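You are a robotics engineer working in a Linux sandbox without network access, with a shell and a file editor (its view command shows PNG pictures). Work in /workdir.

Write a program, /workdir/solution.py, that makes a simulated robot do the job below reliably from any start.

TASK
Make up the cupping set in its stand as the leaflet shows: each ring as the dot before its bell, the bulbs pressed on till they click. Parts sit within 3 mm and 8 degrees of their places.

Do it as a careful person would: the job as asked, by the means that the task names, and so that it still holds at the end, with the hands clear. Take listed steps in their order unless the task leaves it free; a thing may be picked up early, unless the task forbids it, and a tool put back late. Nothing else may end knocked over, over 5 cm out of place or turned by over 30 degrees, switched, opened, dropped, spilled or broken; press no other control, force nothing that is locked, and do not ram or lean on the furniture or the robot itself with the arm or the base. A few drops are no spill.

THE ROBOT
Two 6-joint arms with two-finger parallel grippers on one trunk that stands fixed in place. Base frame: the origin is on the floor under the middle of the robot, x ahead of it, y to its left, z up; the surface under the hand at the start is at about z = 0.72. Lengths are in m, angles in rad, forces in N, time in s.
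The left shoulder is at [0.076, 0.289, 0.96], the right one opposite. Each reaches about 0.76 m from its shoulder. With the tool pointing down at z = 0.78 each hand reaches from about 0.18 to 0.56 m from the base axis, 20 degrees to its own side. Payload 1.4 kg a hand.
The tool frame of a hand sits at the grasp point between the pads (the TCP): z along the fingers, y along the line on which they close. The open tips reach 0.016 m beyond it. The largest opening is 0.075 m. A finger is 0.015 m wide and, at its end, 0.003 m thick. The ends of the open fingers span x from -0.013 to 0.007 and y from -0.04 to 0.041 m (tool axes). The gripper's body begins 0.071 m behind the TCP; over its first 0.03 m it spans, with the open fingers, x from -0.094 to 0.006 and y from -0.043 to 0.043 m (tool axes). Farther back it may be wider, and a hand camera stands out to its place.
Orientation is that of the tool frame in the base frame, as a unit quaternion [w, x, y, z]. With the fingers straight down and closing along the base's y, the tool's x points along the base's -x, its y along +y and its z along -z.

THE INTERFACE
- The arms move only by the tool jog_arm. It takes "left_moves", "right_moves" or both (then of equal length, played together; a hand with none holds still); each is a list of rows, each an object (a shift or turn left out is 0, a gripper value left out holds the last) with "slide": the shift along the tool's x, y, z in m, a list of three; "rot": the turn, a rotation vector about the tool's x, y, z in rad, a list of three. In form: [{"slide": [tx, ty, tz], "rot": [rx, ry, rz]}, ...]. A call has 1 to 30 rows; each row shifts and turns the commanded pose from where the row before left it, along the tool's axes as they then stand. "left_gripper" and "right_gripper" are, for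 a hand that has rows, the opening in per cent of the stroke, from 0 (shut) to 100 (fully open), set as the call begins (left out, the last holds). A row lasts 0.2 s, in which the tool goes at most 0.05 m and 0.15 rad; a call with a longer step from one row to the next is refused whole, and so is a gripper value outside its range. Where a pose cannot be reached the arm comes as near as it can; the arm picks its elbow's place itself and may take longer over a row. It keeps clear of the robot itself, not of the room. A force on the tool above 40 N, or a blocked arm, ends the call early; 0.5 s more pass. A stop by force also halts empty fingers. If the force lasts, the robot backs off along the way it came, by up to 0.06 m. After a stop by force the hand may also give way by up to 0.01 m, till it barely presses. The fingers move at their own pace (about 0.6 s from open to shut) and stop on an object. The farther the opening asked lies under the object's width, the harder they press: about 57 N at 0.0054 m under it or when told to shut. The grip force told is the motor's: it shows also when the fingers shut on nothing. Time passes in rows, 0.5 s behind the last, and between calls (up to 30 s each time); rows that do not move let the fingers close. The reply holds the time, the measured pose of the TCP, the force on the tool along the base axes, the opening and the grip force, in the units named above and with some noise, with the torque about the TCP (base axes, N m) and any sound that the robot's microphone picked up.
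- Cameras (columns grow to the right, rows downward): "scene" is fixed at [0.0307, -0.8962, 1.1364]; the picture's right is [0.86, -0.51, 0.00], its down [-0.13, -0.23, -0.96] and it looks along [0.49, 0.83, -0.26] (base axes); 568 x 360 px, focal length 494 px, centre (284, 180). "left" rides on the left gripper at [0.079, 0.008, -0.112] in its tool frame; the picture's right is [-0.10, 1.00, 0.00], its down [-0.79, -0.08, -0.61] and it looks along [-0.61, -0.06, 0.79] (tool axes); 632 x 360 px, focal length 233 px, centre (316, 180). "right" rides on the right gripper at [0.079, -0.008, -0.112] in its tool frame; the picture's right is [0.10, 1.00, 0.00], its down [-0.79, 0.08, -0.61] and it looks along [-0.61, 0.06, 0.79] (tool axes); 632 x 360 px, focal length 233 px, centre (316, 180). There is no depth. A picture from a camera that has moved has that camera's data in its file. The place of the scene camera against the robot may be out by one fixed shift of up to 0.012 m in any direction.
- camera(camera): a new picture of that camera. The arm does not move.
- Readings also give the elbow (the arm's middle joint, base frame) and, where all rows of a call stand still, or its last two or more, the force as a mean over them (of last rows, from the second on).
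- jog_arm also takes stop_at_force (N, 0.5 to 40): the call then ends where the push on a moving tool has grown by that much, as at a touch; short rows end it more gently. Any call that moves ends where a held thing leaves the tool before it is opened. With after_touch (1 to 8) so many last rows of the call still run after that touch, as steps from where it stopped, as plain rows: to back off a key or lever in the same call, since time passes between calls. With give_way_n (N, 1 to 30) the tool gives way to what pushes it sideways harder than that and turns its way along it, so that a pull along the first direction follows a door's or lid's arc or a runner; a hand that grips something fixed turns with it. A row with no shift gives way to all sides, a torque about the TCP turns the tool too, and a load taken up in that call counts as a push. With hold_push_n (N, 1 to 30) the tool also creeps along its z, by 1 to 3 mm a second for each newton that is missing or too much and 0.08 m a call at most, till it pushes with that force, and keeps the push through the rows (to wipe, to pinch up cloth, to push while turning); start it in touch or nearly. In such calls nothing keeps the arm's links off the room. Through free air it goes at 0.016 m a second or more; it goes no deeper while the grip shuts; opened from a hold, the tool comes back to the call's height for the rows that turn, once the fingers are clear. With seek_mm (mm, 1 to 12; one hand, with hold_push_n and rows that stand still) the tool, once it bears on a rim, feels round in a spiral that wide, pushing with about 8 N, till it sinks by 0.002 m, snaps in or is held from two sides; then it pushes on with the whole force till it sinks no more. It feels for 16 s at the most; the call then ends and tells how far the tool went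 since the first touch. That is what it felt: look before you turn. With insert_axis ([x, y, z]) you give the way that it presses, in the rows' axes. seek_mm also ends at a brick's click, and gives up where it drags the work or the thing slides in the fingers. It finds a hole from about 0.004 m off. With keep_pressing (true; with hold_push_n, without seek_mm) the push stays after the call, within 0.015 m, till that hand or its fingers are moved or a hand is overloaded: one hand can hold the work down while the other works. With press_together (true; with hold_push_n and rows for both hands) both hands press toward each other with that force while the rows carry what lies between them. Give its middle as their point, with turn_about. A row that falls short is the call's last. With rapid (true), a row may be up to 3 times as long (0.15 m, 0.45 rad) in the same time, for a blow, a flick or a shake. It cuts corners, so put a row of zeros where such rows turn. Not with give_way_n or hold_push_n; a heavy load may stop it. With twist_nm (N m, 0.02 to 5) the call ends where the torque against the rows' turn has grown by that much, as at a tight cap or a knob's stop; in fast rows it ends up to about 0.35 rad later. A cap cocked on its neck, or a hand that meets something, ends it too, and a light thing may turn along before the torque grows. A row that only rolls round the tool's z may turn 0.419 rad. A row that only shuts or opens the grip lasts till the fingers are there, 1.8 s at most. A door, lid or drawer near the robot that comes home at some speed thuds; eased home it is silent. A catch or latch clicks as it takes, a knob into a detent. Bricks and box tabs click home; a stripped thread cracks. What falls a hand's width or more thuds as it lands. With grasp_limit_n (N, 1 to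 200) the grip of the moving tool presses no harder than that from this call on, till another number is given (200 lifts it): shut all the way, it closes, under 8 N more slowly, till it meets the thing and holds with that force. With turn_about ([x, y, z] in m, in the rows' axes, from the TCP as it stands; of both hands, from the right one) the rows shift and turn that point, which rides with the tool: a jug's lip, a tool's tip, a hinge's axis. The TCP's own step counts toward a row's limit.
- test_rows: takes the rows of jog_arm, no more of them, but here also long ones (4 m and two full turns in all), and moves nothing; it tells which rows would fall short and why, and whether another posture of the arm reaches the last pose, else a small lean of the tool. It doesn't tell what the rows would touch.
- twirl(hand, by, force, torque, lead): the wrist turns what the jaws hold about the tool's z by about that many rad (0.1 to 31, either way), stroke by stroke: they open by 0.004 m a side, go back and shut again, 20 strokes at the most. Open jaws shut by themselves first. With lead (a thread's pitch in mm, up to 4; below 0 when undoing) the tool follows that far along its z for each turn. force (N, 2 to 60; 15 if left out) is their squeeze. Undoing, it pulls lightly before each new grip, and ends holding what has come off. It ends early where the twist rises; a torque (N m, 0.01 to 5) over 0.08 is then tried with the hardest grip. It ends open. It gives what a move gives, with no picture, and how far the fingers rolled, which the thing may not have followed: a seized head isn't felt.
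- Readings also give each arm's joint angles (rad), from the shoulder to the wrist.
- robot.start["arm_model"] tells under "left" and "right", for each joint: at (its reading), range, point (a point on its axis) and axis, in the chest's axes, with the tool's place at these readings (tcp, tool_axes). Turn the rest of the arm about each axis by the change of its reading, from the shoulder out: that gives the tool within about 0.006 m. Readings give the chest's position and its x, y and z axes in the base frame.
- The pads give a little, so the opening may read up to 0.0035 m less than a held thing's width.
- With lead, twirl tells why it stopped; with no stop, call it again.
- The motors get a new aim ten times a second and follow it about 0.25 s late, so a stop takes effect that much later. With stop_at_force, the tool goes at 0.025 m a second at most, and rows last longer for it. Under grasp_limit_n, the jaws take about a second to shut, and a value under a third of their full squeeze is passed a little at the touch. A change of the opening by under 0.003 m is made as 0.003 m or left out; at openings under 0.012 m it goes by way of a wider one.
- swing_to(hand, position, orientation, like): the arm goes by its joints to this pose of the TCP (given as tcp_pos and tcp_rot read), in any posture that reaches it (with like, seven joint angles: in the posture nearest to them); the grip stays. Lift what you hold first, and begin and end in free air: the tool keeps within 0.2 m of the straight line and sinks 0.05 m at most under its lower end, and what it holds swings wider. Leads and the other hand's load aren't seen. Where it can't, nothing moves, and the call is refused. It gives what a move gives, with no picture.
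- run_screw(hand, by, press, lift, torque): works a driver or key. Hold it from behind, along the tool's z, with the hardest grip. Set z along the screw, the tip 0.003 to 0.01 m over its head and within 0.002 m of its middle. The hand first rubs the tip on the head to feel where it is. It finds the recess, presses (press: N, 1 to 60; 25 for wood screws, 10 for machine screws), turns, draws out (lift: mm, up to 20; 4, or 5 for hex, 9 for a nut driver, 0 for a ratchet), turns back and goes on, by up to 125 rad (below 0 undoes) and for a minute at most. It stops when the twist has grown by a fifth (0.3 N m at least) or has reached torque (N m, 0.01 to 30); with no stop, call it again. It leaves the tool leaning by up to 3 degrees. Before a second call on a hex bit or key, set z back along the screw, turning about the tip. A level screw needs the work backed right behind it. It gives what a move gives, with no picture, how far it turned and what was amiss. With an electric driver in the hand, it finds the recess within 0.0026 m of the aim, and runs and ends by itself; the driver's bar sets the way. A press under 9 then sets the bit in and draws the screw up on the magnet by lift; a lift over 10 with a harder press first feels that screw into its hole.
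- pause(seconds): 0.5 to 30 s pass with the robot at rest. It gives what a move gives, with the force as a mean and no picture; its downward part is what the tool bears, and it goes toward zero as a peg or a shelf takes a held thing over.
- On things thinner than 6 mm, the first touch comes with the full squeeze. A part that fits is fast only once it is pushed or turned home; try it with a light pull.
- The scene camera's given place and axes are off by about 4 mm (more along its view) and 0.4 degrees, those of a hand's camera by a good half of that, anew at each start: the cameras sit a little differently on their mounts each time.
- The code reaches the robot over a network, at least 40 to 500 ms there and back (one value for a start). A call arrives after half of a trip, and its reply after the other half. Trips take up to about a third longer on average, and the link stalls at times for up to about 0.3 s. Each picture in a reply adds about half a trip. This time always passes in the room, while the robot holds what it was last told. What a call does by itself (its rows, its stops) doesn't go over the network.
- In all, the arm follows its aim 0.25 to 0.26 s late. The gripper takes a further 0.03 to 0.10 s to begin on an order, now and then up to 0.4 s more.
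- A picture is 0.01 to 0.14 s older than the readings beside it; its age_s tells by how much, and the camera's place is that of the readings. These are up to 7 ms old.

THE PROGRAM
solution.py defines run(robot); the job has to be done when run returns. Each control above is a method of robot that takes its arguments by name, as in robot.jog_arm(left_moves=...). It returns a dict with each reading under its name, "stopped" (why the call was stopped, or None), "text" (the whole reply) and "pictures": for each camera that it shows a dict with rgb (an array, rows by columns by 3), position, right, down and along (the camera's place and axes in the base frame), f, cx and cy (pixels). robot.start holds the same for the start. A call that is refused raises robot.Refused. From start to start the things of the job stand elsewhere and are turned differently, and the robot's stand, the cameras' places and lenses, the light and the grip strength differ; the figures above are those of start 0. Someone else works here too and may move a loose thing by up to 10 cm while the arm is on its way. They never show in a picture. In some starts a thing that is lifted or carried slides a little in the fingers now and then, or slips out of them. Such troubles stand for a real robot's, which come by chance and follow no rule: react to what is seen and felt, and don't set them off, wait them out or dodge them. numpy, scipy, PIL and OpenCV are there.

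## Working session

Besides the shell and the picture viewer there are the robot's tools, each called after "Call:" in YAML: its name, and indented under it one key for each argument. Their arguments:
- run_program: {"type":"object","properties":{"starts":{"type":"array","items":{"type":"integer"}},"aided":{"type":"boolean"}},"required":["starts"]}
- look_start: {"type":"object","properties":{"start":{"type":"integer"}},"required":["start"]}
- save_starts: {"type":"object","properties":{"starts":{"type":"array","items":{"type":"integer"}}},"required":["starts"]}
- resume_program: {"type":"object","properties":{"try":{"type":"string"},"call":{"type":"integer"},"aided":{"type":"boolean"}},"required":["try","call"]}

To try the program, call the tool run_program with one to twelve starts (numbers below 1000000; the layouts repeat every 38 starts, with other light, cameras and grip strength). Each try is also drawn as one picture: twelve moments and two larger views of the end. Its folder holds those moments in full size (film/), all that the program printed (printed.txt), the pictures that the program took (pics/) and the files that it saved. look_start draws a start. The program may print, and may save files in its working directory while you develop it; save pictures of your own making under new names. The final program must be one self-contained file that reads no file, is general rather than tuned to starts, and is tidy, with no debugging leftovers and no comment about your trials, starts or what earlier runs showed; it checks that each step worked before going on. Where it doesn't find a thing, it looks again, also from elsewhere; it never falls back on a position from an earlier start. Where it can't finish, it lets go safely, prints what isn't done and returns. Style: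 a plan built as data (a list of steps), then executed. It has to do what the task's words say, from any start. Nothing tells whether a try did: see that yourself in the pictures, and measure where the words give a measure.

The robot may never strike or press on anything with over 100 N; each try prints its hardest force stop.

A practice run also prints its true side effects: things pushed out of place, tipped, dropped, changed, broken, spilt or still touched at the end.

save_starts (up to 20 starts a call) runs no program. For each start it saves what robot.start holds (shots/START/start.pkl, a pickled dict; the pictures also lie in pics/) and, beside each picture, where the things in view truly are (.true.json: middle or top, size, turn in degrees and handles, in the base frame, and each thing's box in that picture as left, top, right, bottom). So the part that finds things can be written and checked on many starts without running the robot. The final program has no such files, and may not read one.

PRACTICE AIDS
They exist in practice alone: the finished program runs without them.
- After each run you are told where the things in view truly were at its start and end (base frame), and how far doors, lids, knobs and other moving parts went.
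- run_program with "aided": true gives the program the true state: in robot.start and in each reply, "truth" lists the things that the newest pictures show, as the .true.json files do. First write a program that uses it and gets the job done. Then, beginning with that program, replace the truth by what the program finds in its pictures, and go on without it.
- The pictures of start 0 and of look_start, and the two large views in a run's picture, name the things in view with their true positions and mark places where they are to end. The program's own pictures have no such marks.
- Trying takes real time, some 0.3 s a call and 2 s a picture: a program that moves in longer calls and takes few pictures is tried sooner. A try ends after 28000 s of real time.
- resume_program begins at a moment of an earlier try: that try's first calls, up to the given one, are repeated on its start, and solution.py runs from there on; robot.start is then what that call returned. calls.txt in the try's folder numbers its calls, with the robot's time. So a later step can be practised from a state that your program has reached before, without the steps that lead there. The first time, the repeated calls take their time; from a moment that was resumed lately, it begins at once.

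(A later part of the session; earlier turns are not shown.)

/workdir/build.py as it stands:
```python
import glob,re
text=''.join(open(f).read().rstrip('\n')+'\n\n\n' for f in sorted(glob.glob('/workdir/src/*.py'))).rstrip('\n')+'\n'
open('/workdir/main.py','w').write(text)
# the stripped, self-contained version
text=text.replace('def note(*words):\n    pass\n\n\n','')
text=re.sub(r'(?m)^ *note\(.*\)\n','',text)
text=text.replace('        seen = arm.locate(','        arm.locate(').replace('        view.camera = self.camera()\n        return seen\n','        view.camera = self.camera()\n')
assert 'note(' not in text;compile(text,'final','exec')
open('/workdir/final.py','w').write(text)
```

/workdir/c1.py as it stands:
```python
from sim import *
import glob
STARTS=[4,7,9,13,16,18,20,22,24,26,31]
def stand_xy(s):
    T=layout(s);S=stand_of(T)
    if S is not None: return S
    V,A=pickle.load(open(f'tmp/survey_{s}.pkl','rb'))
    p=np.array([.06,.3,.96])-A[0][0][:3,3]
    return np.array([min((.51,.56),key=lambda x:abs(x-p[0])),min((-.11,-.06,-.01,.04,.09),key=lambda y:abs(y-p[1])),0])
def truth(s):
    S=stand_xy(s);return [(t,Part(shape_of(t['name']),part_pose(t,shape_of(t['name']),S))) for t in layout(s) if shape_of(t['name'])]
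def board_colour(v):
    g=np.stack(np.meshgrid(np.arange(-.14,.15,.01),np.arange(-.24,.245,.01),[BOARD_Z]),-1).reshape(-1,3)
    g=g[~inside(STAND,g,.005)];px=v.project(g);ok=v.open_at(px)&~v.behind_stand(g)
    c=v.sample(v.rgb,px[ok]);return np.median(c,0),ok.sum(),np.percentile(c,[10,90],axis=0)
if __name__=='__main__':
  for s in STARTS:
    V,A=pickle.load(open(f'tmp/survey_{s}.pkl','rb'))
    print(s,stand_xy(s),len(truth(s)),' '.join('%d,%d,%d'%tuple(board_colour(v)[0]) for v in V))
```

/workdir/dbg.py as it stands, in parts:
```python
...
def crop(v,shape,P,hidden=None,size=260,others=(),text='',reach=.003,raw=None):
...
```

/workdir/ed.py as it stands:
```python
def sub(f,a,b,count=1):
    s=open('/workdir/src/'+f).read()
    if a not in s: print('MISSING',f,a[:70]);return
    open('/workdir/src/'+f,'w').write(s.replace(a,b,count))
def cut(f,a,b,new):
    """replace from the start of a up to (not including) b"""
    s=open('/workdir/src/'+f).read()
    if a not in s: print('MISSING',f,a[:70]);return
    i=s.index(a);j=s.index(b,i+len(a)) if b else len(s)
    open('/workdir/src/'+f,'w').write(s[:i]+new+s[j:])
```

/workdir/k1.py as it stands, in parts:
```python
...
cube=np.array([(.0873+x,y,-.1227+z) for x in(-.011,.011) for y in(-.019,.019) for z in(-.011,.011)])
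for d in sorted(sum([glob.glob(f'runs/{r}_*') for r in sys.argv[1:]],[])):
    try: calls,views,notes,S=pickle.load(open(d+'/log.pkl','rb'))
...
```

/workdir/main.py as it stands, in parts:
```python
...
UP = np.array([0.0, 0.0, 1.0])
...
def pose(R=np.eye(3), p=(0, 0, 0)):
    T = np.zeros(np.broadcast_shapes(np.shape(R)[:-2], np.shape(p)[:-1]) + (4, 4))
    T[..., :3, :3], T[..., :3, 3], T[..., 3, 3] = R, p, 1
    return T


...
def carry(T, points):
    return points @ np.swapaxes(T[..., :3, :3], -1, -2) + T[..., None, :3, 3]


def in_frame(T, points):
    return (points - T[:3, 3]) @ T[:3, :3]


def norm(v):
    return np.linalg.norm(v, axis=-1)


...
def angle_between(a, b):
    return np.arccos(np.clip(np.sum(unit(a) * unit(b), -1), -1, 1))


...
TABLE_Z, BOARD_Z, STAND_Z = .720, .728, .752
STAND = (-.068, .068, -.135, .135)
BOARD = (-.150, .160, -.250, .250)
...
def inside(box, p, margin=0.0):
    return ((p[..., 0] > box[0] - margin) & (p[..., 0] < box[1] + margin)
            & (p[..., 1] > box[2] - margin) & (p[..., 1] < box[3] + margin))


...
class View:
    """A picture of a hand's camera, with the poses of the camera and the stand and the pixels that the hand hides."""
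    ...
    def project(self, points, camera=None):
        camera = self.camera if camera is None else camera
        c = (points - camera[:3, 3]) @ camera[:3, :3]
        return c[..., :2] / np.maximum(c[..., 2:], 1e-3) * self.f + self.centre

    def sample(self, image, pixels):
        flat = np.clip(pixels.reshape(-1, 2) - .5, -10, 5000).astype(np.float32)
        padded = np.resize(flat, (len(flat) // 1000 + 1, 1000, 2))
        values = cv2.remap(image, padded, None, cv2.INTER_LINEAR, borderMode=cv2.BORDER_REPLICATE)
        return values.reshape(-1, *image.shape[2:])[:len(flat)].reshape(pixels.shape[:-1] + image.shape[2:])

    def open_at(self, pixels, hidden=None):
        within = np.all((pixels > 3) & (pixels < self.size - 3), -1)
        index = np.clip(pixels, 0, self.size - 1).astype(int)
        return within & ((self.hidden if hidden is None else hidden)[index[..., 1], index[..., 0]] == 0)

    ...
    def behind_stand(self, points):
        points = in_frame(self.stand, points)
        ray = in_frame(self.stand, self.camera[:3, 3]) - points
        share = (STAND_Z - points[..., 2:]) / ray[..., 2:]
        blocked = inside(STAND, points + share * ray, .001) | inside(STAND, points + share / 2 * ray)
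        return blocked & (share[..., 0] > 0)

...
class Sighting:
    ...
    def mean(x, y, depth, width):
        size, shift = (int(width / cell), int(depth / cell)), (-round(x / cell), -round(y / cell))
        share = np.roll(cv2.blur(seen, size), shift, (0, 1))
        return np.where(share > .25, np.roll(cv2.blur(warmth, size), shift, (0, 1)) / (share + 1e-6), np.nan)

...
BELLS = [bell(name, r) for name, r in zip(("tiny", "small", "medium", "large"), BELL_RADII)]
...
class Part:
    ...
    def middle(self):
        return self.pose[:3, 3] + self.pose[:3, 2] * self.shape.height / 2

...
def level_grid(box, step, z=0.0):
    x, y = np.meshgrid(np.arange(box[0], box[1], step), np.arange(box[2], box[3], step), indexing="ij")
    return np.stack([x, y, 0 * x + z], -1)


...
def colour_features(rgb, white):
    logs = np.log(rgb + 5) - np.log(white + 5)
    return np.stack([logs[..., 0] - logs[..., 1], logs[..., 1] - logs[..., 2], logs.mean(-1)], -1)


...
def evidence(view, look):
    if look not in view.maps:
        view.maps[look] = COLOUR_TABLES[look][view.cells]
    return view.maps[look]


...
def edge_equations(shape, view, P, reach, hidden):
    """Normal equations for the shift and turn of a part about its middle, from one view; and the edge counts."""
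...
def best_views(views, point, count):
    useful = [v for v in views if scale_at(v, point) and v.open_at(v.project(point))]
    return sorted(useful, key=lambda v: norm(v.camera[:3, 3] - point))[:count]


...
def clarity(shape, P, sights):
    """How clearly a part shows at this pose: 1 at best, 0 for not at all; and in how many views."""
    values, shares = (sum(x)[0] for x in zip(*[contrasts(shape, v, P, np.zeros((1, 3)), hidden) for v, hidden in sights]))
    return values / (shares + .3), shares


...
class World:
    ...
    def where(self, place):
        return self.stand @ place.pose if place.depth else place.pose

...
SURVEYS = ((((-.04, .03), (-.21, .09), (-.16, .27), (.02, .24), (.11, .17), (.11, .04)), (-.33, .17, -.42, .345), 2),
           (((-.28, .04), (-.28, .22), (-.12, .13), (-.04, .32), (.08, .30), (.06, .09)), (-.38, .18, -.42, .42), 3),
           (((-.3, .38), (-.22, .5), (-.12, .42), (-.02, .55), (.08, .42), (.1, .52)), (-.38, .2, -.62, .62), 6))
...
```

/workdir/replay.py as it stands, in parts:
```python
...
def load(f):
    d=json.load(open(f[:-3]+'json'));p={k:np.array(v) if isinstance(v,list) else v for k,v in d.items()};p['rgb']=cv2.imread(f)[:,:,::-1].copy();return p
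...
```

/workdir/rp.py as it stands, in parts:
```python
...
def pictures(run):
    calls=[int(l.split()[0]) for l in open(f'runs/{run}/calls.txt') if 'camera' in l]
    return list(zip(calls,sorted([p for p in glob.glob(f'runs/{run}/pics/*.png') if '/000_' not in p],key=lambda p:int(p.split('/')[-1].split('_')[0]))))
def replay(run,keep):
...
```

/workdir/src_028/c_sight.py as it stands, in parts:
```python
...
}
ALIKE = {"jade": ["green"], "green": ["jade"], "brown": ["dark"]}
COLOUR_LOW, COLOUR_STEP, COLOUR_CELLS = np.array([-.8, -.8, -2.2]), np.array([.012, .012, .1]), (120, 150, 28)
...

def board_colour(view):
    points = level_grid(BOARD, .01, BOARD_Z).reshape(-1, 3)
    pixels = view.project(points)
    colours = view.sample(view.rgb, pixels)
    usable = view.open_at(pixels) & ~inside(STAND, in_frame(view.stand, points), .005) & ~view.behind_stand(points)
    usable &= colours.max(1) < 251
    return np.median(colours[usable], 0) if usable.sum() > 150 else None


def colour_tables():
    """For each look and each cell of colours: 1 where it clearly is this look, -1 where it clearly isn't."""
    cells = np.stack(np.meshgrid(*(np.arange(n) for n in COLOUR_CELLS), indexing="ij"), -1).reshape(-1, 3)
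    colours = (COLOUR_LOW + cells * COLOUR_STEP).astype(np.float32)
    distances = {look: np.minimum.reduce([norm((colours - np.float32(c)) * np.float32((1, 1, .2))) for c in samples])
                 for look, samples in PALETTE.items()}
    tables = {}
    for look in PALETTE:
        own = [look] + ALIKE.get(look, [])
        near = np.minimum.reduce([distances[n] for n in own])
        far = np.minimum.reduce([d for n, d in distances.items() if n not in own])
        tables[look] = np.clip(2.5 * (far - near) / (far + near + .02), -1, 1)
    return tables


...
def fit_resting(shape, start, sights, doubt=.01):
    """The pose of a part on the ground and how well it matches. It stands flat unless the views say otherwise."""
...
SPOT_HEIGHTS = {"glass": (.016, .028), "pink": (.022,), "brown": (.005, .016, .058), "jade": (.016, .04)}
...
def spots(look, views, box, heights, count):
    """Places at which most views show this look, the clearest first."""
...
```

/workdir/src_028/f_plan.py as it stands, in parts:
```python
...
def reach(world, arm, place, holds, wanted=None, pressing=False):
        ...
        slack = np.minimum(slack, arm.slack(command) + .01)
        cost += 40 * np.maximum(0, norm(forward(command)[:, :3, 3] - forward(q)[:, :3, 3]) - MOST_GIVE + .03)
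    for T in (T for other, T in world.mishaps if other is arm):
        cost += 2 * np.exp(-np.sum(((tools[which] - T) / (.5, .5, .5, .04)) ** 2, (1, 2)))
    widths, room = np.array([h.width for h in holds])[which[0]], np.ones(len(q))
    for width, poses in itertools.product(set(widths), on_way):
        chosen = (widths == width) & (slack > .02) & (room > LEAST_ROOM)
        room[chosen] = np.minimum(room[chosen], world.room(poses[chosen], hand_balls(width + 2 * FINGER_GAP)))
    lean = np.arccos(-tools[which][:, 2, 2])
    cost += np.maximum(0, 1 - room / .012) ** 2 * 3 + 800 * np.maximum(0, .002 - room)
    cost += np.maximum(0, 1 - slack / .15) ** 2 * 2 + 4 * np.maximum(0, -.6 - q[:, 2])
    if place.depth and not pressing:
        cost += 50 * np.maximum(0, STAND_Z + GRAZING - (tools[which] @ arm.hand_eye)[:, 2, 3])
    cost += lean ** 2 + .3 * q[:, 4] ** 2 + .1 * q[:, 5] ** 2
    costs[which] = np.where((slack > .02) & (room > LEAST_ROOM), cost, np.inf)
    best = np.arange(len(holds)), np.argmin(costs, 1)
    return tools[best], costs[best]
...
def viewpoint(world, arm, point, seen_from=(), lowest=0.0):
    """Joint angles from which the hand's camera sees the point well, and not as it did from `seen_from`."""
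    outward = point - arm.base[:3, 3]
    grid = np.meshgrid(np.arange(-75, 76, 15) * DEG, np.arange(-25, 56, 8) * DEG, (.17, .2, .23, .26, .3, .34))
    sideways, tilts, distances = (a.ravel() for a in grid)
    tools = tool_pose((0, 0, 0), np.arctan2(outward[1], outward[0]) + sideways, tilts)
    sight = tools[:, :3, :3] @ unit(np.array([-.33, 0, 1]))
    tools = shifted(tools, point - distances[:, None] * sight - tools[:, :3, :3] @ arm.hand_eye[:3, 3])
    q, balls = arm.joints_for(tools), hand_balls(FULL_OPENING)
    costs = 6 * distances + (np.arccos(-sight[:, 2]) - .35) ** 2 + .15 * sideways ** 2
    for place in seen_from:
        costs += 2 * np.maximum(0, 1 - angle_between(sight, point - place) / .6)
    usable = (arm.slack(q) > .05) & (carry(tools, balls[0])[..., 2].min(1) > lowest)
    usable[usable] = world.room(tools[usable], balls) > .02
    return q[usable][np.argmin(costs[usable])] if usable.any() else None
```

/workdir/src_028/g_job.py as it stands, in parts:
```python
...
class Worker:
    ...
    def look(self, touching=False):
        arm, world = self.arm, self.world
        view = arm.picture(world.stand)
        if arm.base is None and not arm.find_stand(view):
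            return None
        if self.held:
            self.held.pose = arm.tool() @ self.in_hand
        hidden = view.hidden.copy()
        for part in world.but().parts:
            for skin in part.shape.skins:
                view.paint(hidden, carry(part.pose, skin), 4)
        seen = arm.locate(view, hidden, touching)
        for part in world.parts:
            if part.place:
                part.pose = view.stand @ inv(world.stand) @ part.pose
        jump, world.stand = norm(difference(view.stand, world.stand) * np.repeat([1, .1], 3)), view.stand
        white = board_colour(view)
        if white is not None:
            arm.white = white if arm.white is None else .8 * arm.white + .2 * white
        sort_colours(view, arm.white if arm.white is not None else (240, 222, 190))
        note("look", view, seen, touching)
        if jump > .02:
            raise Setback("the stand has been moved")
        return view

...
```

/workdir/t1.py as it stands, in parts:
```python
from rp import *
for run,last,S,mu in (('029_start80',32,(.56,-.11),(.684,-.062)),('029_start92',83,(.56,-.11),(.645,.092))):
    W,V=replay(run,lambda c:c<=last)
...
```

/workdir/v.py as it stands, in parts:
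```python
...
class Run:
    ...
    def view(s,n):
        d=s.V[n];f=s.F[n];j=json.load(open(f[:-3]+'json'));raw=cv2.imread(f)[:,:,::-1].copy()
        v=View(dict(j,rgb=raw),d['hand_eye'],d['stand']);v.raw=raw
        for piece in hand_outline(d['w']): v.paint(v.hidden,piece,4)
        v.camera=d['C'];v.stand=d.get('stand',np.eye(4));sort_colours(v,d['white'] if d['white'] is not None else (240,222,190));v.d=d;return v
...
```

View /workdir/tmp/a.png

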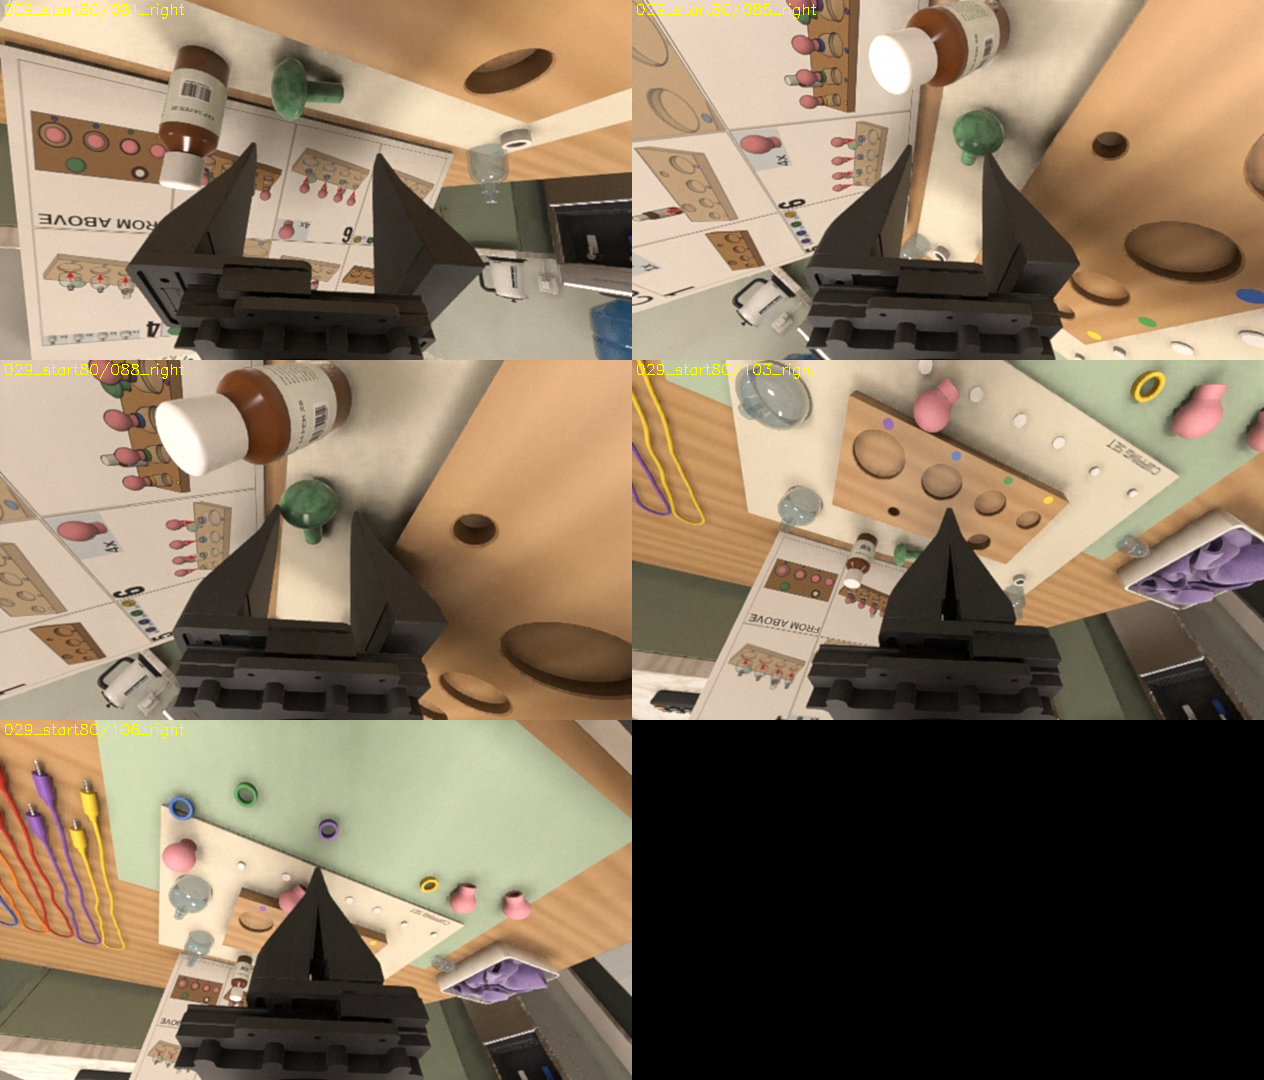

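```bash
cd /workdir && cat > t2.py <<'EOF'
from rp import *
W,V=replay('029_start92',lambda c:c<=80 or 362<=c<=700)
for v in V: v.maps={'glass':v.maps['glass']}
pickle.dump(V,open('tmp/v92.pkl','wb'))
print([(v.call,v.side[0]) for v in V])
print([v.white.round() for v in V[:14:2]])
EOF
python t2.py; ls -la tmp/v92.pkl; df -h /workdir | tail -1
```

```text
[(3, 'l'), (5, 'l'), (7, 'l'), (9, 'l'), (11, 'l'), (13, 'l'), (15, 'l'), (18, 'r'), (20, 'r'), (22, 'r'), (24, 'r'), (26, 'r'), (28, 'r'), (30, 'r'), (32, 'r'), (34, 'r'), (36, 'r'), (38, 'r'), (40, 'r'), (42, 'r'), (45, 'l'), (47, 'l'), (49, 'l'), (51, 'l'), (53, 'l'), (55, 'l'), (57, 'l'), (59, 'l'), (61, 'l'), (63, 'l'), (65, 'l'), (67, 'l'), (70, 'r'), (72, 'r'), (74, 'r'), (76, 'r'), (78, 'r'), (80, 'r'), (362, 'l'), (364, 'l'), (366, 'l'), (368, 'l'), (370, 'l'), (372, 'l'), (375, 'r'), (377, 'r'), (379, 'r'), (381, 'r'), (383, 'r'), (385, 'r'), (387, 'r'), (389, 'r'), (391, 'r'), (393, 'r'), (395, 'r'), (397, 'r'), (400, 'l'), (402, 'l'), (404, 'l'), (406, 'l'), (408, 'l'), (410, 'l'), (412, 'l'), (414, 'l'), (416, 'l'), (418, 'l'), (420, 'l'), (422, 'l'), (425, 'r'), (427, 'r'), (429, 'r'), (431, 'r'), (433, 'r'), (435, 'r'), (438, 'l'), (442, 'l'), (445, 'l'), (449, 'l'), (451, 'l'), (453, 'l'), (455, 'l'), (457, 'l'), (459, 'l'), (462, 'r'), (464, 'r'), (466, 'r'), (468, 'r'), (470, 'r'), (472, 'r'), (474, 'r'), (476, 'r'), (478, 'r'), (480, 'r'), (482, 'r'), (484, 'r'), (487, 'l'), (489, 'l'), (491, 'l'), (493, 'l'), (495, 'l'), (497, 'l'), (499, 'l'), (501, 'l'), (503, 'l'), (505, 'l'), (507, 'l'), (509, 'l'), (512, 'r'), (514, 'r'), (516, 'r'), (518, 'r'), (520, 'r'), (522, 'r'), (525, 'l'), (528, 'l'), (531, 'l'), (534, 'l'), (536, 'l'), (538, 'l'), (541, 'l'), (548, 'l'), (550, 'l'), (554, 'l'), (557, 'l'),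 (560, 'l'), (563, 'l'), (567, 'l'), (569, 'l'), (571, 'l'), (574, 'l'), (581, 'l'), (583, 'l'), (587, 'l'), (590, 'l'), (593, 'l'), (596, 'l'), (599, 'l'), (601, 'l'), (604, 'l'), (607, 'l'), (612, 'l'), (614, 'l'), (616, 'l'), (618, 'l'), (622, 'l'), (628, 'l'), (630, 'l'), (632, 'l'), (634, 'l'), (636, 'l'), (638, 'l'), (641, 'r'), (643, 'r'), (645, 'r'), (647, 'r'), (649, 'r'), (651, 'r'), (653, 'r'), (655, 'r'), (657, 'r'), (659, 'r'), (661, 'r'), (663, 'r'), (666, 'l'), (668, 'l'), (670, 'l'), (672, 'l'), (674, 'l'), (676, 'l'), (678, 'l'), (680, 'l'), (682, 'l'), (684, 'l'), (686, 'l'), (688, 'l'), (691, 'r'), (693, 'r'), (695, 'r'), (697, 'r'), (699, 'r')]
[array([223., 224., 203.], dtype=float32), array([223., 224., 203.], dtype=float32), array([223., 224., 203.], dtype=float32), array([223., 224., 203.], dtype=float32), array([199., 185., 158.], dtype=float32), array([198., 184., 158.], dtype=float32), array([199., 185., 159.], dtype=float32)]
-rw-r--r-- 1 agent agent 1024018256 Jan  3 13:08 tmp/v92.pkl
/dev/vda        252G  6.5G   75G   8% /
```

```bash
cd /workdir && rm -f tmp/a.png && cat > t3.py <<'EOF'
from rp import *
V=pickle.load(open('tmp/v92.pkl','rb'))
pickle.dump(V[:38],open('tmp/v92a.pkl','wb'))
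A=V[:14]
for name,box,z in (('board',M.BOARD,M.BOARD_Z),('stand',M.STAND,M.STAND_Z),('mat',(-.3,-.17,-.25,.25),.72)):
    pts=M.level_grid(box,.01,z).reshape(-1,3)
    if name=='board': pts=pts[~M.inside(M.STAND,pts,.02)]
    for v in A:
        px=v.project(pts);ok=v.open_at(px);c=v.sample(v.rgb,px)[ok]
        if len(c)>50: print(name,v.call,v.side,len(c),np.percentile(c,10,0).round(),np.median(c,0).round(),np.percentile(c,90,0).round(),'sat %.2f'%(c.max(1)>250).mean())
P=M.pose(p=(.703-.56,-.025+.11,.728));shape=M.BELLS[1]
ims=[]
for v in M.best_views(V[:26],P[:3,3]+.03*M.UP,8):
    s=[(v,v.hidden)];H,b,cnt=M.edge_equations(shape,v,P,.0015,v.hidden)
    print(v.call,v.side,'clarity %.2f %.2f'%M.clarity(shape,P,s),cnt)
    c=v.project(P[:3,3]+.03*M.UP);crop=lambda im:cv2.resize(cv2.getRectSubPix(im,(90,90),tuple(map(float,c))),None,fx=2.4,fy=2.4,interpolation=cv2.INTER_CUBIC)
    g=np.repeat(((M.evidence(v,'glass')+1)*127).astype(np.uint8)[...,None],3,2);bl=np.repeat(np.clip((v.blueness+5.8)*200,0,255).astype(np.uint8)[...,None],3,2)
    ims.append(np.vstack([crop(np.clip(v.rgb[...,::-1],0,255).astype(np.uint8)),crop(g),crop(bl)]))
cv2.imwrite('tmp/a.png',np.hstack(ims))
EOF
python t3.py | awk 'NR%2==1 || /clarity/'
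```

```text
board 3 left 993 [221. 217. 183.] [254. 254. 252.] [255. 255. 255.] sat 0.78
board 7 left 530 [198. 181. 161.] [254. 254. 250.] [255. 255. 255.] sat 0.75
board 11 left 670 [218. 192. 179.] [254. 254. 253.] [255. 255. 255.] sat 0.81
board 15 left 639 [243. 240. 199.] [254. 254. 253.] [255. 255. 255.] sat 0.90
board 20 right 524 [151. 143. 119.] [199. 185. 159.] [215. 204. 177.] sat 0.00
board 24 right 775 [175. 156. 134.] [247. 228. 197.] [255. 255. 226.] sat 0.45
board 28 right 902 [138. 123.  99.] [207. 192. 166.] [226. 215. 186.] sat 0.00
stand 3 left 378 [212. 177. 123.] [253. 232. 162.] [255. 247. 180.] sat 0.74
stand 7 left 103 [206. 172. 128.] [253. 228. 164.] [255. 252. 185.] sat 0.65
stand 11 left 210 [214. 194. 138.] [254. 248. 180.] [255. 254. 210.] sat 0.82
stand 15 left 332 [244. 196. 142.] [254. 252. 182.] [255. 255. 196.] sat 0.89
stand 20 right 355 [133. 106.  72.] [165. 132.  94.] [187. 148. 108.] sat 0.00
stand 24 right 112 [186. 143.  97.] [235. 186. 128.] [249. 199. 142.] sat 0.07
stand 28 right 378 [139. 105.  71.] [190. 149. 102.] [202. 160. 112.] sat 0.00
mat 3 left 188 [233. 248. 216.] [254. 254. 247.] [255. 255. 254.] sat 0.90
mat 7 left 399 [251. 253. 232.] [254. 254. 250.] [255. 255. 255.] sat 0.97
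mat 11 left 630 [252. 253. 236.] [254. 254. 253.] [255. 255. 255.] sat 0.97
mat 20 right 377 [137. 149. 122.] [170. 184. 152.] [173. 187. 155.] sat 0.00
mat 24 right 577 [182. 197. 162.] [210. 227. 188.] [215. 232. 192.] sat 0.00
15 left clarity 0.10 1.00 [ 8 35]
5 left clarity 0.10 1.00 [13 49]
42 right clarity 0.51 1.00 [22 41]
13 left clarity 0.25 1.00 [ 8 34]
30 right clarity 0.55 1.00 [23 31]
53 left clarity 0.13 1.00 [ 5 41]
55 left clarity 0.20 0.68 [ 8 21]
49 left clarity 0.11 1.00 [10 44]
```

View /workdir/tmp/a.png

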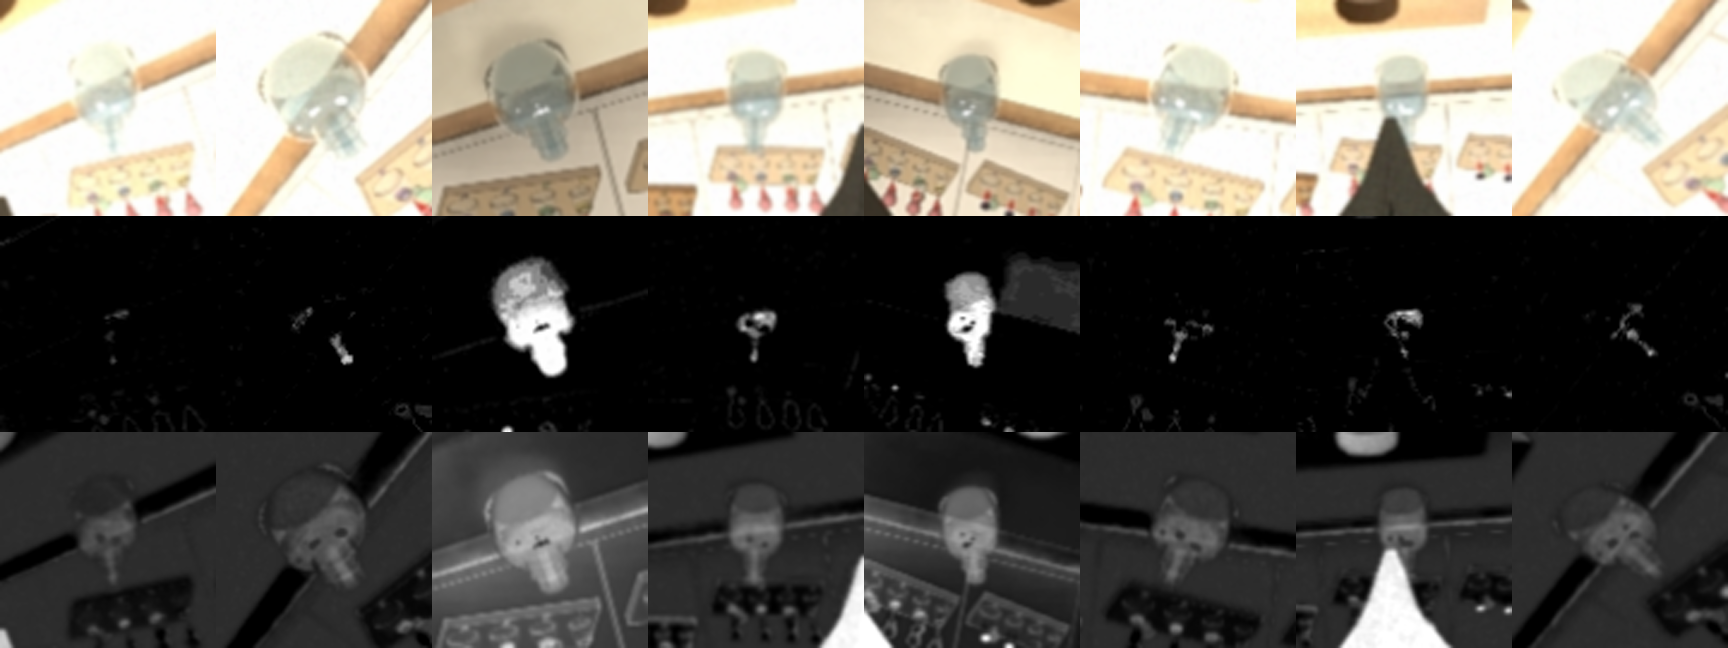

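```bash
cd /workdir && rm -f tmp/v92.pkl && cat > t4.py <<'EOF'
"""caches the calibrated first-survey views of every run that has pictures"""
from rp import *
import os
runs=sorted(d[5:] for r in('025','026','028','029') for d in glob.glob(f'runs/{r}_*'))[int(sys.argv[1])::2]
for run in runs:
    first=[c for c,_ in pictures(run)][:14];files=dict(pictures(run))
    W,V=replay(run,lambda c:c in first)
    pickle.dump([dict(file=files[v.call],camera=v.camera,stand=v.stand,hidden=np.packbits(v.hidden),side=v.side) for v in V],open(f'tmp/first_{run}.pkl','wb'))
EOF
(python t4.py 0 & python t4.py 1; wait); ls tmp/first_* | wc -l; grep -n "def truth" -A14 c1.py; grep -n "def stand_xy" -A8 c1.py
```

```text
40
10:def truth(s):
11-    S=stand_xy(s);return [(t,Part(shape_of(t['name']),part_pose(t,shape_of(t['name']),S))) for t in layout(s) if shape_of(t['name'])]
12-def board_colour(v):
13-    g=np.stack(np.meshgrid(np.arange(-.14,.15,.01),np.arange(-.24,.245,.01),[BOARD_Z]),-1).reshape(-1,3)
14-    g=g[~inside(STAND,g,.005)];px=v.project(g);ok=v.open_at(px)&~v.behind_stand(g)
15-    c=v.sample(v.rgb,px[ok]);return np.median(c,0),ok.sum(),np.percentile(c,[10,90],axis=0)
16-if __name__=='__main__':
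17-  for s in STARTS:
18-    V,A=pickle.load(open(f'tmp/survey_{s}.pkl','rb'))
19-    print(s,stand_xy(s),len(truth(s)),' '.join('%d,%d,%d'%tuple(board_colour(v)[0]) for v in V))
4:def stand_xy(s):
5-    T=layout(s);S=stand_of(T)
6-    if S is not None: return S
7-    V,A=pickle.load(open(f'tmp/survey_{s}.pkl','rb'))
8-    p=np.array([.06,.3,.96])-A[0][0][:3,3]
9-    return np.array([min((.51,.56),key=lambda x:abs(x-p[0])),min((-.11,-.06,-.01,.04,.09),key=lambda y:abs(y-p[1])),0])
10-def truth(s):
11-    S=stand_xy(s);return [(t,Part(shape_of(t['name']),part_pose(t,shape_of(t['name']),S))) for t in layout(s) if shape_of(t['name'])]
12-def board_colour(v):
```

```bash
cd /workdir && cat > t5.py <<'EOF'
from rp import *
def load(run,gain=1.,sides='lr'):
    V=[]
    for d in pickle.load(open(f'tmp/first_{run}.pkl','rb')):
        p=json.load(open(d['file'][:-3]+'json'));p['rgb']=np.clip(cv2.imread(d['file'])[...,::-1]*(gain[d['side']] if isinstance(gain,dict) else gain),0,255).round()
        v=M.View(p,d['camera'],d['stand']);v.hidden=np.unpackbits(d['hidden']).reshape(v.hidden.shape);v.side=d['side'];V.append(v)
    return V
RUNS=[f[10:-4] for f in sorted(glob.glob('tmp/first_*'))]
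def samples(v):
    pts=M.level_grid(M.BOARD,.01,M.BOARD_Z).reshape(-1,3);pts=pts[~M.inside(M.STAND,pts,.005)&~v.behind_stand(pts)]
    w=M.level_grid(M.STAND,.006,M.STAND_Z).reshape(-1,3)
    return [v.sample(v.rgb,v.project(p))[v.open_at(v.project(p))] for p in(pts,w)]
if __name__=='__main__':
    np.set_printoptions(precision=2);rows=[]
    for run in RUNS:
        V=load(run);s=run[4:]
        for side in('left','right'):
            b,w=(np.vstack(x) for x in zip(*[samples(v) for v in V if v.side==side]))
            ok=b.max(1)<251;B=np.median(b[ok],0);okw=w.max(1)<251
            hue=np.median(w[okw]/w[okw][:,2:],0)*np.median(w[:,2])
            s+=' | %d,%d,%d sat%.2f'%(*B,1-ok.mean());rows.append(np.r_[1-ok.mean(),np.log(B[0]/B[1]),np.log(B[1]/B[2]),hue/B,np.median(b[:,2])])
        print(s)
    rows=np.array(rows);g=rows[rows[:,0]<.3]
    print('hue',g[:,1:3].mean(0),g[:,1:3].std(0),'wood/board',g[:,3:6].mean(0),g[:,3:6].std(0),np.log(g[:,3]/g[:,4]).std(),np.log(g[:,4]/g[:,5]).std(),'blue',np.sort(rows[:,6]).round())
EOF
python t5.py
```

```text
start13 | 220,202,172 sat0.12 | 206,195,169 sat0.00
start16 | 205,192,163 sat0.00 | 208,188,159 sat0.02
start18 | 209,188,157 sat0.02 | 205,196,170 sat0.04
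start2 | 215,192,159 sat0.36 | 214,197,167 sat0.03
start24 | 226,208,177 sat0.25 | 213,195,167 sat0.37
start31 | 207,191,163 sat0.00 | 206,195,168 sat0.00
start35 | 217,205,173 sat0.00 | 224,199,162 sat0.03
start4 | 220,207,176 sat0.00 | 211,191,163 sat0.00
start1 | 218,197,167 sat0.12 | 207,196,170 sat0.12
start16 | 206,193,164 sat0.00 | 209,188,159 sat0.02
start17 | 221,198,163 sat0.13 | 212,198,167 sat0.04
start20 | 222,194,160 sat0.13 | 224,204,174 sat0.12
start23 | 198,187,159 sat0.00 | 219,200,169 sat0.27
start3 | 212,190,156 sat0.31 | 211,195,164 sat0.00
start5 | 213,191,164 sat0.00 | 226,189,147 sat0.07
start7 | 226,207,177 sat0.37 | 217,201,174 sat0.59
start44 | 211,188,159 sat0.36 | 217,207,180 sat0.03
start46 | 224,212,187 sat0.20 | 217,202,173 sat0.22
start48 | 222,199,163 sat0.33 | 216,204,173 sat0.02
start49 | 202,188,160 sat0.00 | 218,194,161 sat0.15
start50 | 219,201,171 sat0.12 | 215,196,164 sat0.19
start52 | 222,204,171 sat0.15 | 216,194,164 sat0.01
start53 | 220,198,161 sat0.04 | 210,199,173 sat0.00
start57 | 224,197,161 sat0.17 | 213,196,165 sat0.00
start59 | 220,198,166 sat0.04 | 215,192,161 sat0.05
start63 | 199,185,155 sat0.00 | 210,191,159 sat0.53
start64 | 217,195,164 sat0.06 | 220,196,162 sat0.13
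start65 | 214,200,170 sat0.01 | 213,193,166 sat0.52
start66 | 214,196,169 sat0.03 | 204,190,164 sat0.00
start67 | 219,203,170 sat0.00 | 222,211,178 sat0.03
start68 | 216,192,159 sat0.17 | 218,194,161 sat0.42
start70 | 201,181,153 sat0.02 | 216,189,160 sat0.09
start71 | 221,213,186 sat0.08 | 170,156,135 sat0.00
start72 | 223,205,171 sat0.18 | 224,204,172 sat0.18
start74 | 219,196,165 sat0.13 | 214,197,169 sat0.45
start75 | 216,188,153 sat0.43 | 210,195,164 sat0.03
start80 | 207,196,170 sat0.00 | 213,191,163 sat0.27
start89 | 229,203,165 sat0.29 | 229,209,170 sat0.22
start92 | 223,219,195 sat0.80 | 201,188,162 sat0.13
start98 | 224,202,168 sat0.28 | 222,209,177 sat0.07
hue [0.09 0.17] [0.03 0.02] wood/board [0.94 0.79 0.64] [0.03 0.02 0.02] 0.007126262169358211 0.011760403324067185 blue [135. 150. 154. 156. 158. 160. 160. 160. 161. 163. 163. 163. 163. 164. 164. 164. 164. 164. 165. 165. 165. 166. 166. 166. 167. 167. 167. 168. 168. 168. 169. 169. 169.
 170. 170. 170. 170. 171. 171. 171. 172. 173. 173. 174. 174. 174. 174. 174. 175. 176. 176. 177. 177. 177. 177. 177. 178. 179. 179. 179. 180. 180. 180. 181. 181. 181.
 182. 184. 185. 185. 188. 189. 189. 190. 195. 195. 197. 197. 207. 253.]
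```

```bash
cd /workdir && cat > t6.py <<'EOF'
from t5 import *
np.set_printoptions(precision=3)
E={}
for run in RUNS:
    if run=='029_start92': continue
    V=load(run)
    for side in('left','right'):
        b,w=(np.vstack(x) for x in zip(*[samples(v) for v in V if v.side==side]))
        okw=w.max(1)<251;ref=np.median(w[okw]/w[okw][:,2:],0)*np.median(w[:,2])/(.94,.79,.64)
        for target in(200,230,260,290):
            g=target/ref[2]
            for v in V:
                if v.side!=side: continue
                b,w=(np.minimum(x*g,255) for x in samples(v))
                if len(w)<150: continue
                f=lambda e:M.colour_features(e-5,ref*g-5)
                okw=w.max(1)<251;okb=b.max(1)<251
                if okw.sum()>30: E.setdefault((target,'wood'),[]).append(f(np.median(w[okw]/w[okw][:,2:],0)*np.median(w[:,2])/(.94,.79,.64)))
                if okb.sum()>150: E.setdefault((target,'board'),[]).append(f(np.median(b[okb],0)))
                if okb.sum()>150 and okb.mean()>.5: E.setdefault((target,'board.5'),[]).append(f(np.median(b[okb],0)))
                E.setdefault((target,'default'),[]).append(f(np.array([1.297,1.185,1])*np.median(w[:,2])/.64))
for k in sorted(E): e=np.array(E[k]);print(k,len(e),e.mean(0),e.std(0))
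EOF
python t6.py
```

```text
(200, 'board') 433 [-0.013 -0.009 -0.178] [0.024 0.018 0.056]
(200, 'board.5') 147 [ 0.002 -0.001 -0.159] [0.018 0.014 0.072]
(200, 'default') 537 [0.003 0.001 0.002] [0.025 0.025 0.075]
(200, 'wood') 534 [0.004 0.003 0.003] [0.011 0.024 0.065]
(230, 'board') 211 [-0.041 -0.015 -0.276] [0.026 0.017 0.038]
(230, 'board.5') 10 [-0.009  0.003 -0.282] [0.02  0.012 0.045]
(230, 'default') 537 [0.003 0.001 0.002] [0.025 0.025 0.075]
(230, 'wood') 515 [0.019 0.026 0.02 ] [0.022 0.042 0.077]
(260, 'board') 29 [-0.048 -0.004 -0.34 ] [0.016 0.017 0.03 ]
(260, 'default') 537 [0.003 0.001 0.002] [0.025 0.025 0.075]
(260, 'wood') 464 [0.056 0.082 0.065] [0.041 0.075 0.1  ]
(290, 'board') 2 [-0.04   0.018 -0.428] [0.002 0.003 0.021]
(290, 'default') 537 [0.003 0.001 0.002] [0.025 0.025 0.075]
(290, 'wood') 404 [0.096 0.152 0.124] [0.045 0.087 0.108]
```

```bash
cd /workdir && cat > e30.py <<'EOF'
from ed import *
cut('src/c_sight.py','def board_colour(view):','def colour_tables():','''def board_colour(view):
    """The board's colour, if the view tells. Where it is burnt out, the darker stand shows how bright it is."""
    def colours_at(points):
        pixels = view.project(points)
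        return view.sample(view.rgb, pixels)[view.open_at(pixels)]

    points = level_grid(BOARD, .01, BOARD_Z).reshape(-1, 3)
    board = colours_at(points[~inside(STAND, in_frame(view.stand, points), .005) & ~view.behind_stand(points)])
    wood = colours_at(carry(view.stand, level_grid(STAND, .008, STAND_Z).reshape(-1, 3)))
    unburnt = board[board.max(1) < BURNT]
    if len(unburnt) >= .35 * len(board):
        return np.median(unburnt, 0) if len(unburnt) > 150 else None
    return USUAL_BOARD * np.median(wood[:, 2]) / USUAL_WOOD_BLUE if min(len(board), len(wood)) > 150 else None


''')
sub('src/c_sight.py','ALIKE = {','USUAL_BOARD, USUAL_WOOD_BLUE, BURNT = np.array([230, 210, 177]), 113, 251\nALIKE = {')
sub('src/g_job.py','(240, 222, 190)','USUAL_BOARD')
sub('src/f_plan.py','np.arccos(-tools[which][:, 2, 2])','angle_between(tools[which][:, :3, 2], -UP)')
sub('src/f_plan.py','np.arccos(-sight[:, 2])','angle_between(sight, -UP)')
EOF
cat ed.py; PYTHONPATH=. python e30.py; grep -n -B2 -A22 "^def colour_features" src/c_sight.py; grep -n "colour_features" src/*.py
```

```text
def sub(f,a,b,count=1):
    s=open('/workdir/src/'+f).read()
    if a not in s: print('MISSING',f,a[:70]);return
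    open('/workdir/src/'+f,'w').write(s.replace(a,b,count))
def cut(f,a,b,new):
    """replace from the start of a up to (not including) b"""
    s=open('/workdir/src/'+f).read()
    if a not in s: print('MISSING',f,a[:70]);return
    i=s.index(a);j=s.index(b,i+len(a)) if b else len(s)
    open('/workdir/src/'+f,'w').write(s[:i]+new+s[j:])
53-
54-
55:def colour_features(rgb, white):
56-    logs = np.log(rgb + 5) - np.log(white + 5)
57-    return np.stack([logs[..., 0] - logs[..., 1], logs[..., 1] - logs[..., 2], logs.mean(-1)], -1)
58-
59-
60-def sort_colours(view, white):
61-    """Gives the view its pixels' colour cells, and the pictures in which glass shows."""
62-    cells = np.round((colour_features(view.rgb, np.float32(white)) - COLOUR_LOW) / COLOUR_STEP).astype(int)
63-    view.cells = np.ravel_multi_index(np.moveaxis(cells, -1, 0), COLOUR_CELLS, mode="clip").astype(np.int32)
64-    view.blueness = np.log(view.rgb + 10) @ np.float32((-1.6, 0, .6))
65-    # Glass before wood looks pale, so pale counts as glass where nothing pale is behind.
66-    pale, wood = np.zeros((2,) + view.hidden.shape, np.uint8)
67-    view.paint(pale, level_grid(BOARD, .0099, BOARD_Z).reshape(-1, 3), 3)
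68-    view.paint(pale, level_grid((0, .3, -.4, .4), .02).reshape(-1, 3)[:, [0, 1, 0]] * (.447, 1, 1) + LEAFLET_FOOT, 3)
69-    view.paint(wood, carry(view.stand, level_grid((-.064, .065, -.132, .133), .008, STAND_Z).reshape(-1, 3)), 0)
70-    glass = evidence(view, "glass")
71-    view.maps["glass"] = np.where(pale > wood, glass, np.maximum(glass, np.minimum(evidence(view, "pale"), .5)))
72-
73-
74-def evidence(view, look):
75-    if look not in view.maps:
76-        view.maps[look] = COLOUR_TABLES[look][view.cells]
77-    return view.maps[look]
src/c_sight.py:55:def colour_features(rgb, white):
src/c_sight.py:62:    cells = np.round((colour_features(view.rgb, np.float32(white)) - COLOUR_LOW) / COLOUR_STEP).astype(int)Traceback (most recent call last):
  File "/workdir/e30.py", line 2, in <module>
    cut('src/c_sight.py','def board_colour(view):','def colour_tables():','''def board_colour(view):
    ~~~^^^^^^^^^^^^^^^^^^^^^^^^^^^^^^^^^^^^^^^^^^^^^^^^^^^^^^^^^^^^^^^^^^^^^^^^^^^^^^^^^^^^^^^^^^^^^
        """The board's colour, if the view tells. Where it is burnt out, the darker stand shows how bright it is."""
        ^^^^^^^^^^^^^^^^^^^^^^^^^^^^^^^^^^^^^^^^^^^^^^^^^^^^^^^^^^^^^^^^^^^^^^^^^^^^^^^^^^^^^^^^^^^^^^^^^^^^^^^^^^^^
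    ...<12 lines>...
    
    
    ''')
    ^^^^
  File "/workdir/ed.py", line 7, in cut
    s=open('/workdir/src/'+f).read()
      ~~~~^^^^^^^^^^^^^^^^^^^
FileNotFoundError: [Errno 2] No such file or directory: '/workdir/src/src/c_sight.py'
```

```bash
cd /workdir && sed -i "s#'src/#'#" e30.py && cat >> e30.py <<'EOF'
sub('c_sight.py','''    logs = np.log(rgb + 5) - np.log(white + 5)
''','''    logs = np.log(rgb + 5) - np.log(white + 5)
    logs = np.where(rgb < BURNT, logs, logs.max(-1, keepdims=True))  # a burnt-out channel is brighter than it reads
''')
EOF
PYTHONPATH=. python e30.py; python build.py; cat > t7.py <<'EOF'
"""scores of the true parts and whether spots() proposes them, for variants of the colour handling"""
from t5 import *
import c1,final_029 as OLD
new_features,new_white,new_sort=M.colour_features,M.board_colour,M.sort_colours
def sort_b(view,white):
    new_sort(view,white)
    s=(view.rgb+5)/np.float32(white+5);s=np.where(view.rgb<M.BURNT,s,s.max(2,keepdims=True))
    view.blueness=np.log(s*np.float32(white+5)+5)@np.float32((-1.6,0,.6))
VAR={'old':(OLD.colour_features,OLD.board_colour,new_sort),'white':(OLD.colour_features,new_white,new_sort),'unclip':(new_features,new_white,new_sort),'unclip+b':(new_features,new_white,sort_b)}
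def prepare(V,var):
    M.colour_features,bc,sc=VAR[var];W={}
    for v in V:
        v.maps={};w=bc(v)
        if w is not None: W[v.side]=w if v.side not in W else .8*W[v.side]+.2*w
        sc(v,W.get(v.side,M.USUAL_BOARD))
def gains(run,target):
    V=load(run)
    return {s:target/(np.median(np.vstack([samples(v)[1] for v in V if v.side==s])[:,2])/.64) for s in('left','right')} if target else 1.
def truth(run):
    s=int(run.split('start')[1])%38;names={p.name:p for p in[M.BOTTLE,M.MUSHROOM,M.BULB]+M.BELLS}
    return [M.Part(names[p.shape.name],p.pose) for t,p in c1.truth(s) if p.shape.name in names]
if __name__=='__main__':
    out={}
    for run in RUNS[int(sys.argv[1])::4]+(['029_start92'] if sys.argv[1]=='0' else []):
        T=truth(run)
        for target in(0,255):
            V=load(run,gains(run,target))
            for var in VAR:
                prepare(V,var)
                sp={l:M.spots(l,V,M.SURVEYS[0][1],M.SPOT_HEIGHTS[l],2+sum(p.shape.look==l for p in T)) for l in M.SPOT_HEIGHTS}
                for p in T:
                    P,score=M.fit_resting(p.shape,p.pose,[(v,v.hidden) for v in M.best_views(V,p.middle(),5)])
                    out.setdefault((target,p.shape.look,var),[]).append((score,M.norm(M.Part(p.shape,P).middle()-p.middle())*1000,any(M.norm((s-p.middle())[:2])<.02 for s in sp[p.shape.look]),run=='029_start92'))
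    pickle.dump(out,open(f'tmp/t7_{sys.argv[1]}.pkl','wb'))
EOF
time (python t7.py 0 & python t7.py 1; wait); cat > t8.py <<'EOF'
import pickle,numpy as np
A=[pickle.load(open(f'tmp/t7_{k}.pkl','rb')) for k in(0,1)]
for k in sorted(A[0]):
    e=np.array(A[0][k]+A[1][k]);o=e[e[:,3]==0];x=e[e[:,3]==1]
    print(k,len(o),'score mean %.2f min %.2f under %d  err med %.1f p90 %.1f  unspotted %d | 92:'%(o[:,0].mean(),o[:,0].min(),(o[:,0]<.33).sum(),np.median(o[:,1]),np.percentile(o[:,1],90),(o[:,2]==0).sum()),x[:,0].round(2),x[:,2])
EOF
python t8.py
```

```text
Traceback (most recent call last):
  File "/workdir/t7.py", line 25, in <module>
    T=truth(run)
  File "/workdir/t7.py", line 21, in truth
    return [M.Part(names[p.shape.name],p.pose) for t,p in c1.truth(s) if p.shape.name in names]
                                                          ~~~~~~~~^^^
  File "/workdir/c1.py", line 11, in truth
    S=stand_xy(s);return [(t,Part(shape_of(t['name']),part_pose(t,shape_of(t['name']),S))) for t in layout(s) if shape_of(t['name'])]
  File "/workdir/c1.py", line 7, in stand_xy
    V,A=pickle.load(open(f'tmp/survey_{s}.pkl','rb'))
                    ~~~~^^^^^^^^^^^^^^^^^^^^^^^^^^^^
FileNotFoundError: [Errno 2] No such file or directory: 'tmp/survey_13.pkl'
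Traceback (most recent call last):
  File "/workdir/t7.py", line 25, in <module>
    T=truth(run)
  File "/workdir/t7.py", line 21, in truth
    return [M.Part(names[p.shape.name],p.pose) for t,p in c1.truth(s) if p.shape.name in names]
                                                          ~~~~~~~~^^^
  File "/workdir/c1.py", line 11, in truth
    S=stand_xy(s);return [(t,Part(shape_of(t['name']),part_pose(t,shape_of(t['name']),S))) for t in layout(s) if shape_of(t['name'])]
  File "/workdir/c1.py", line 7, in stand_xy
    V,A=pickle.load(open(f'tmp/survey_{s}.pkl','rb'))
                    ~~~~^^^^^^^^^^^^^^^^^^^^^^^^^^^^
FileNotFoundError: [Errno 2] No such file or directory: 'tmp/survey_16.pkl'

real	0m2.267s
user	0m3.998s
sys	0m0.462s
Traceback (most recent call last):
  File "/workdir/t8.py", line 2, in <module>
    A=[pickle.load(open(f'tmp/t7_{k}.pkl','rb')) for k in(0,1)]
                   ~~~~^^^^^^^^^^^^^^^^^^^^^^^^
FileNotFoundError: [Errno 2] No such file or directory: 'tmp/t7_0.pkl'
```

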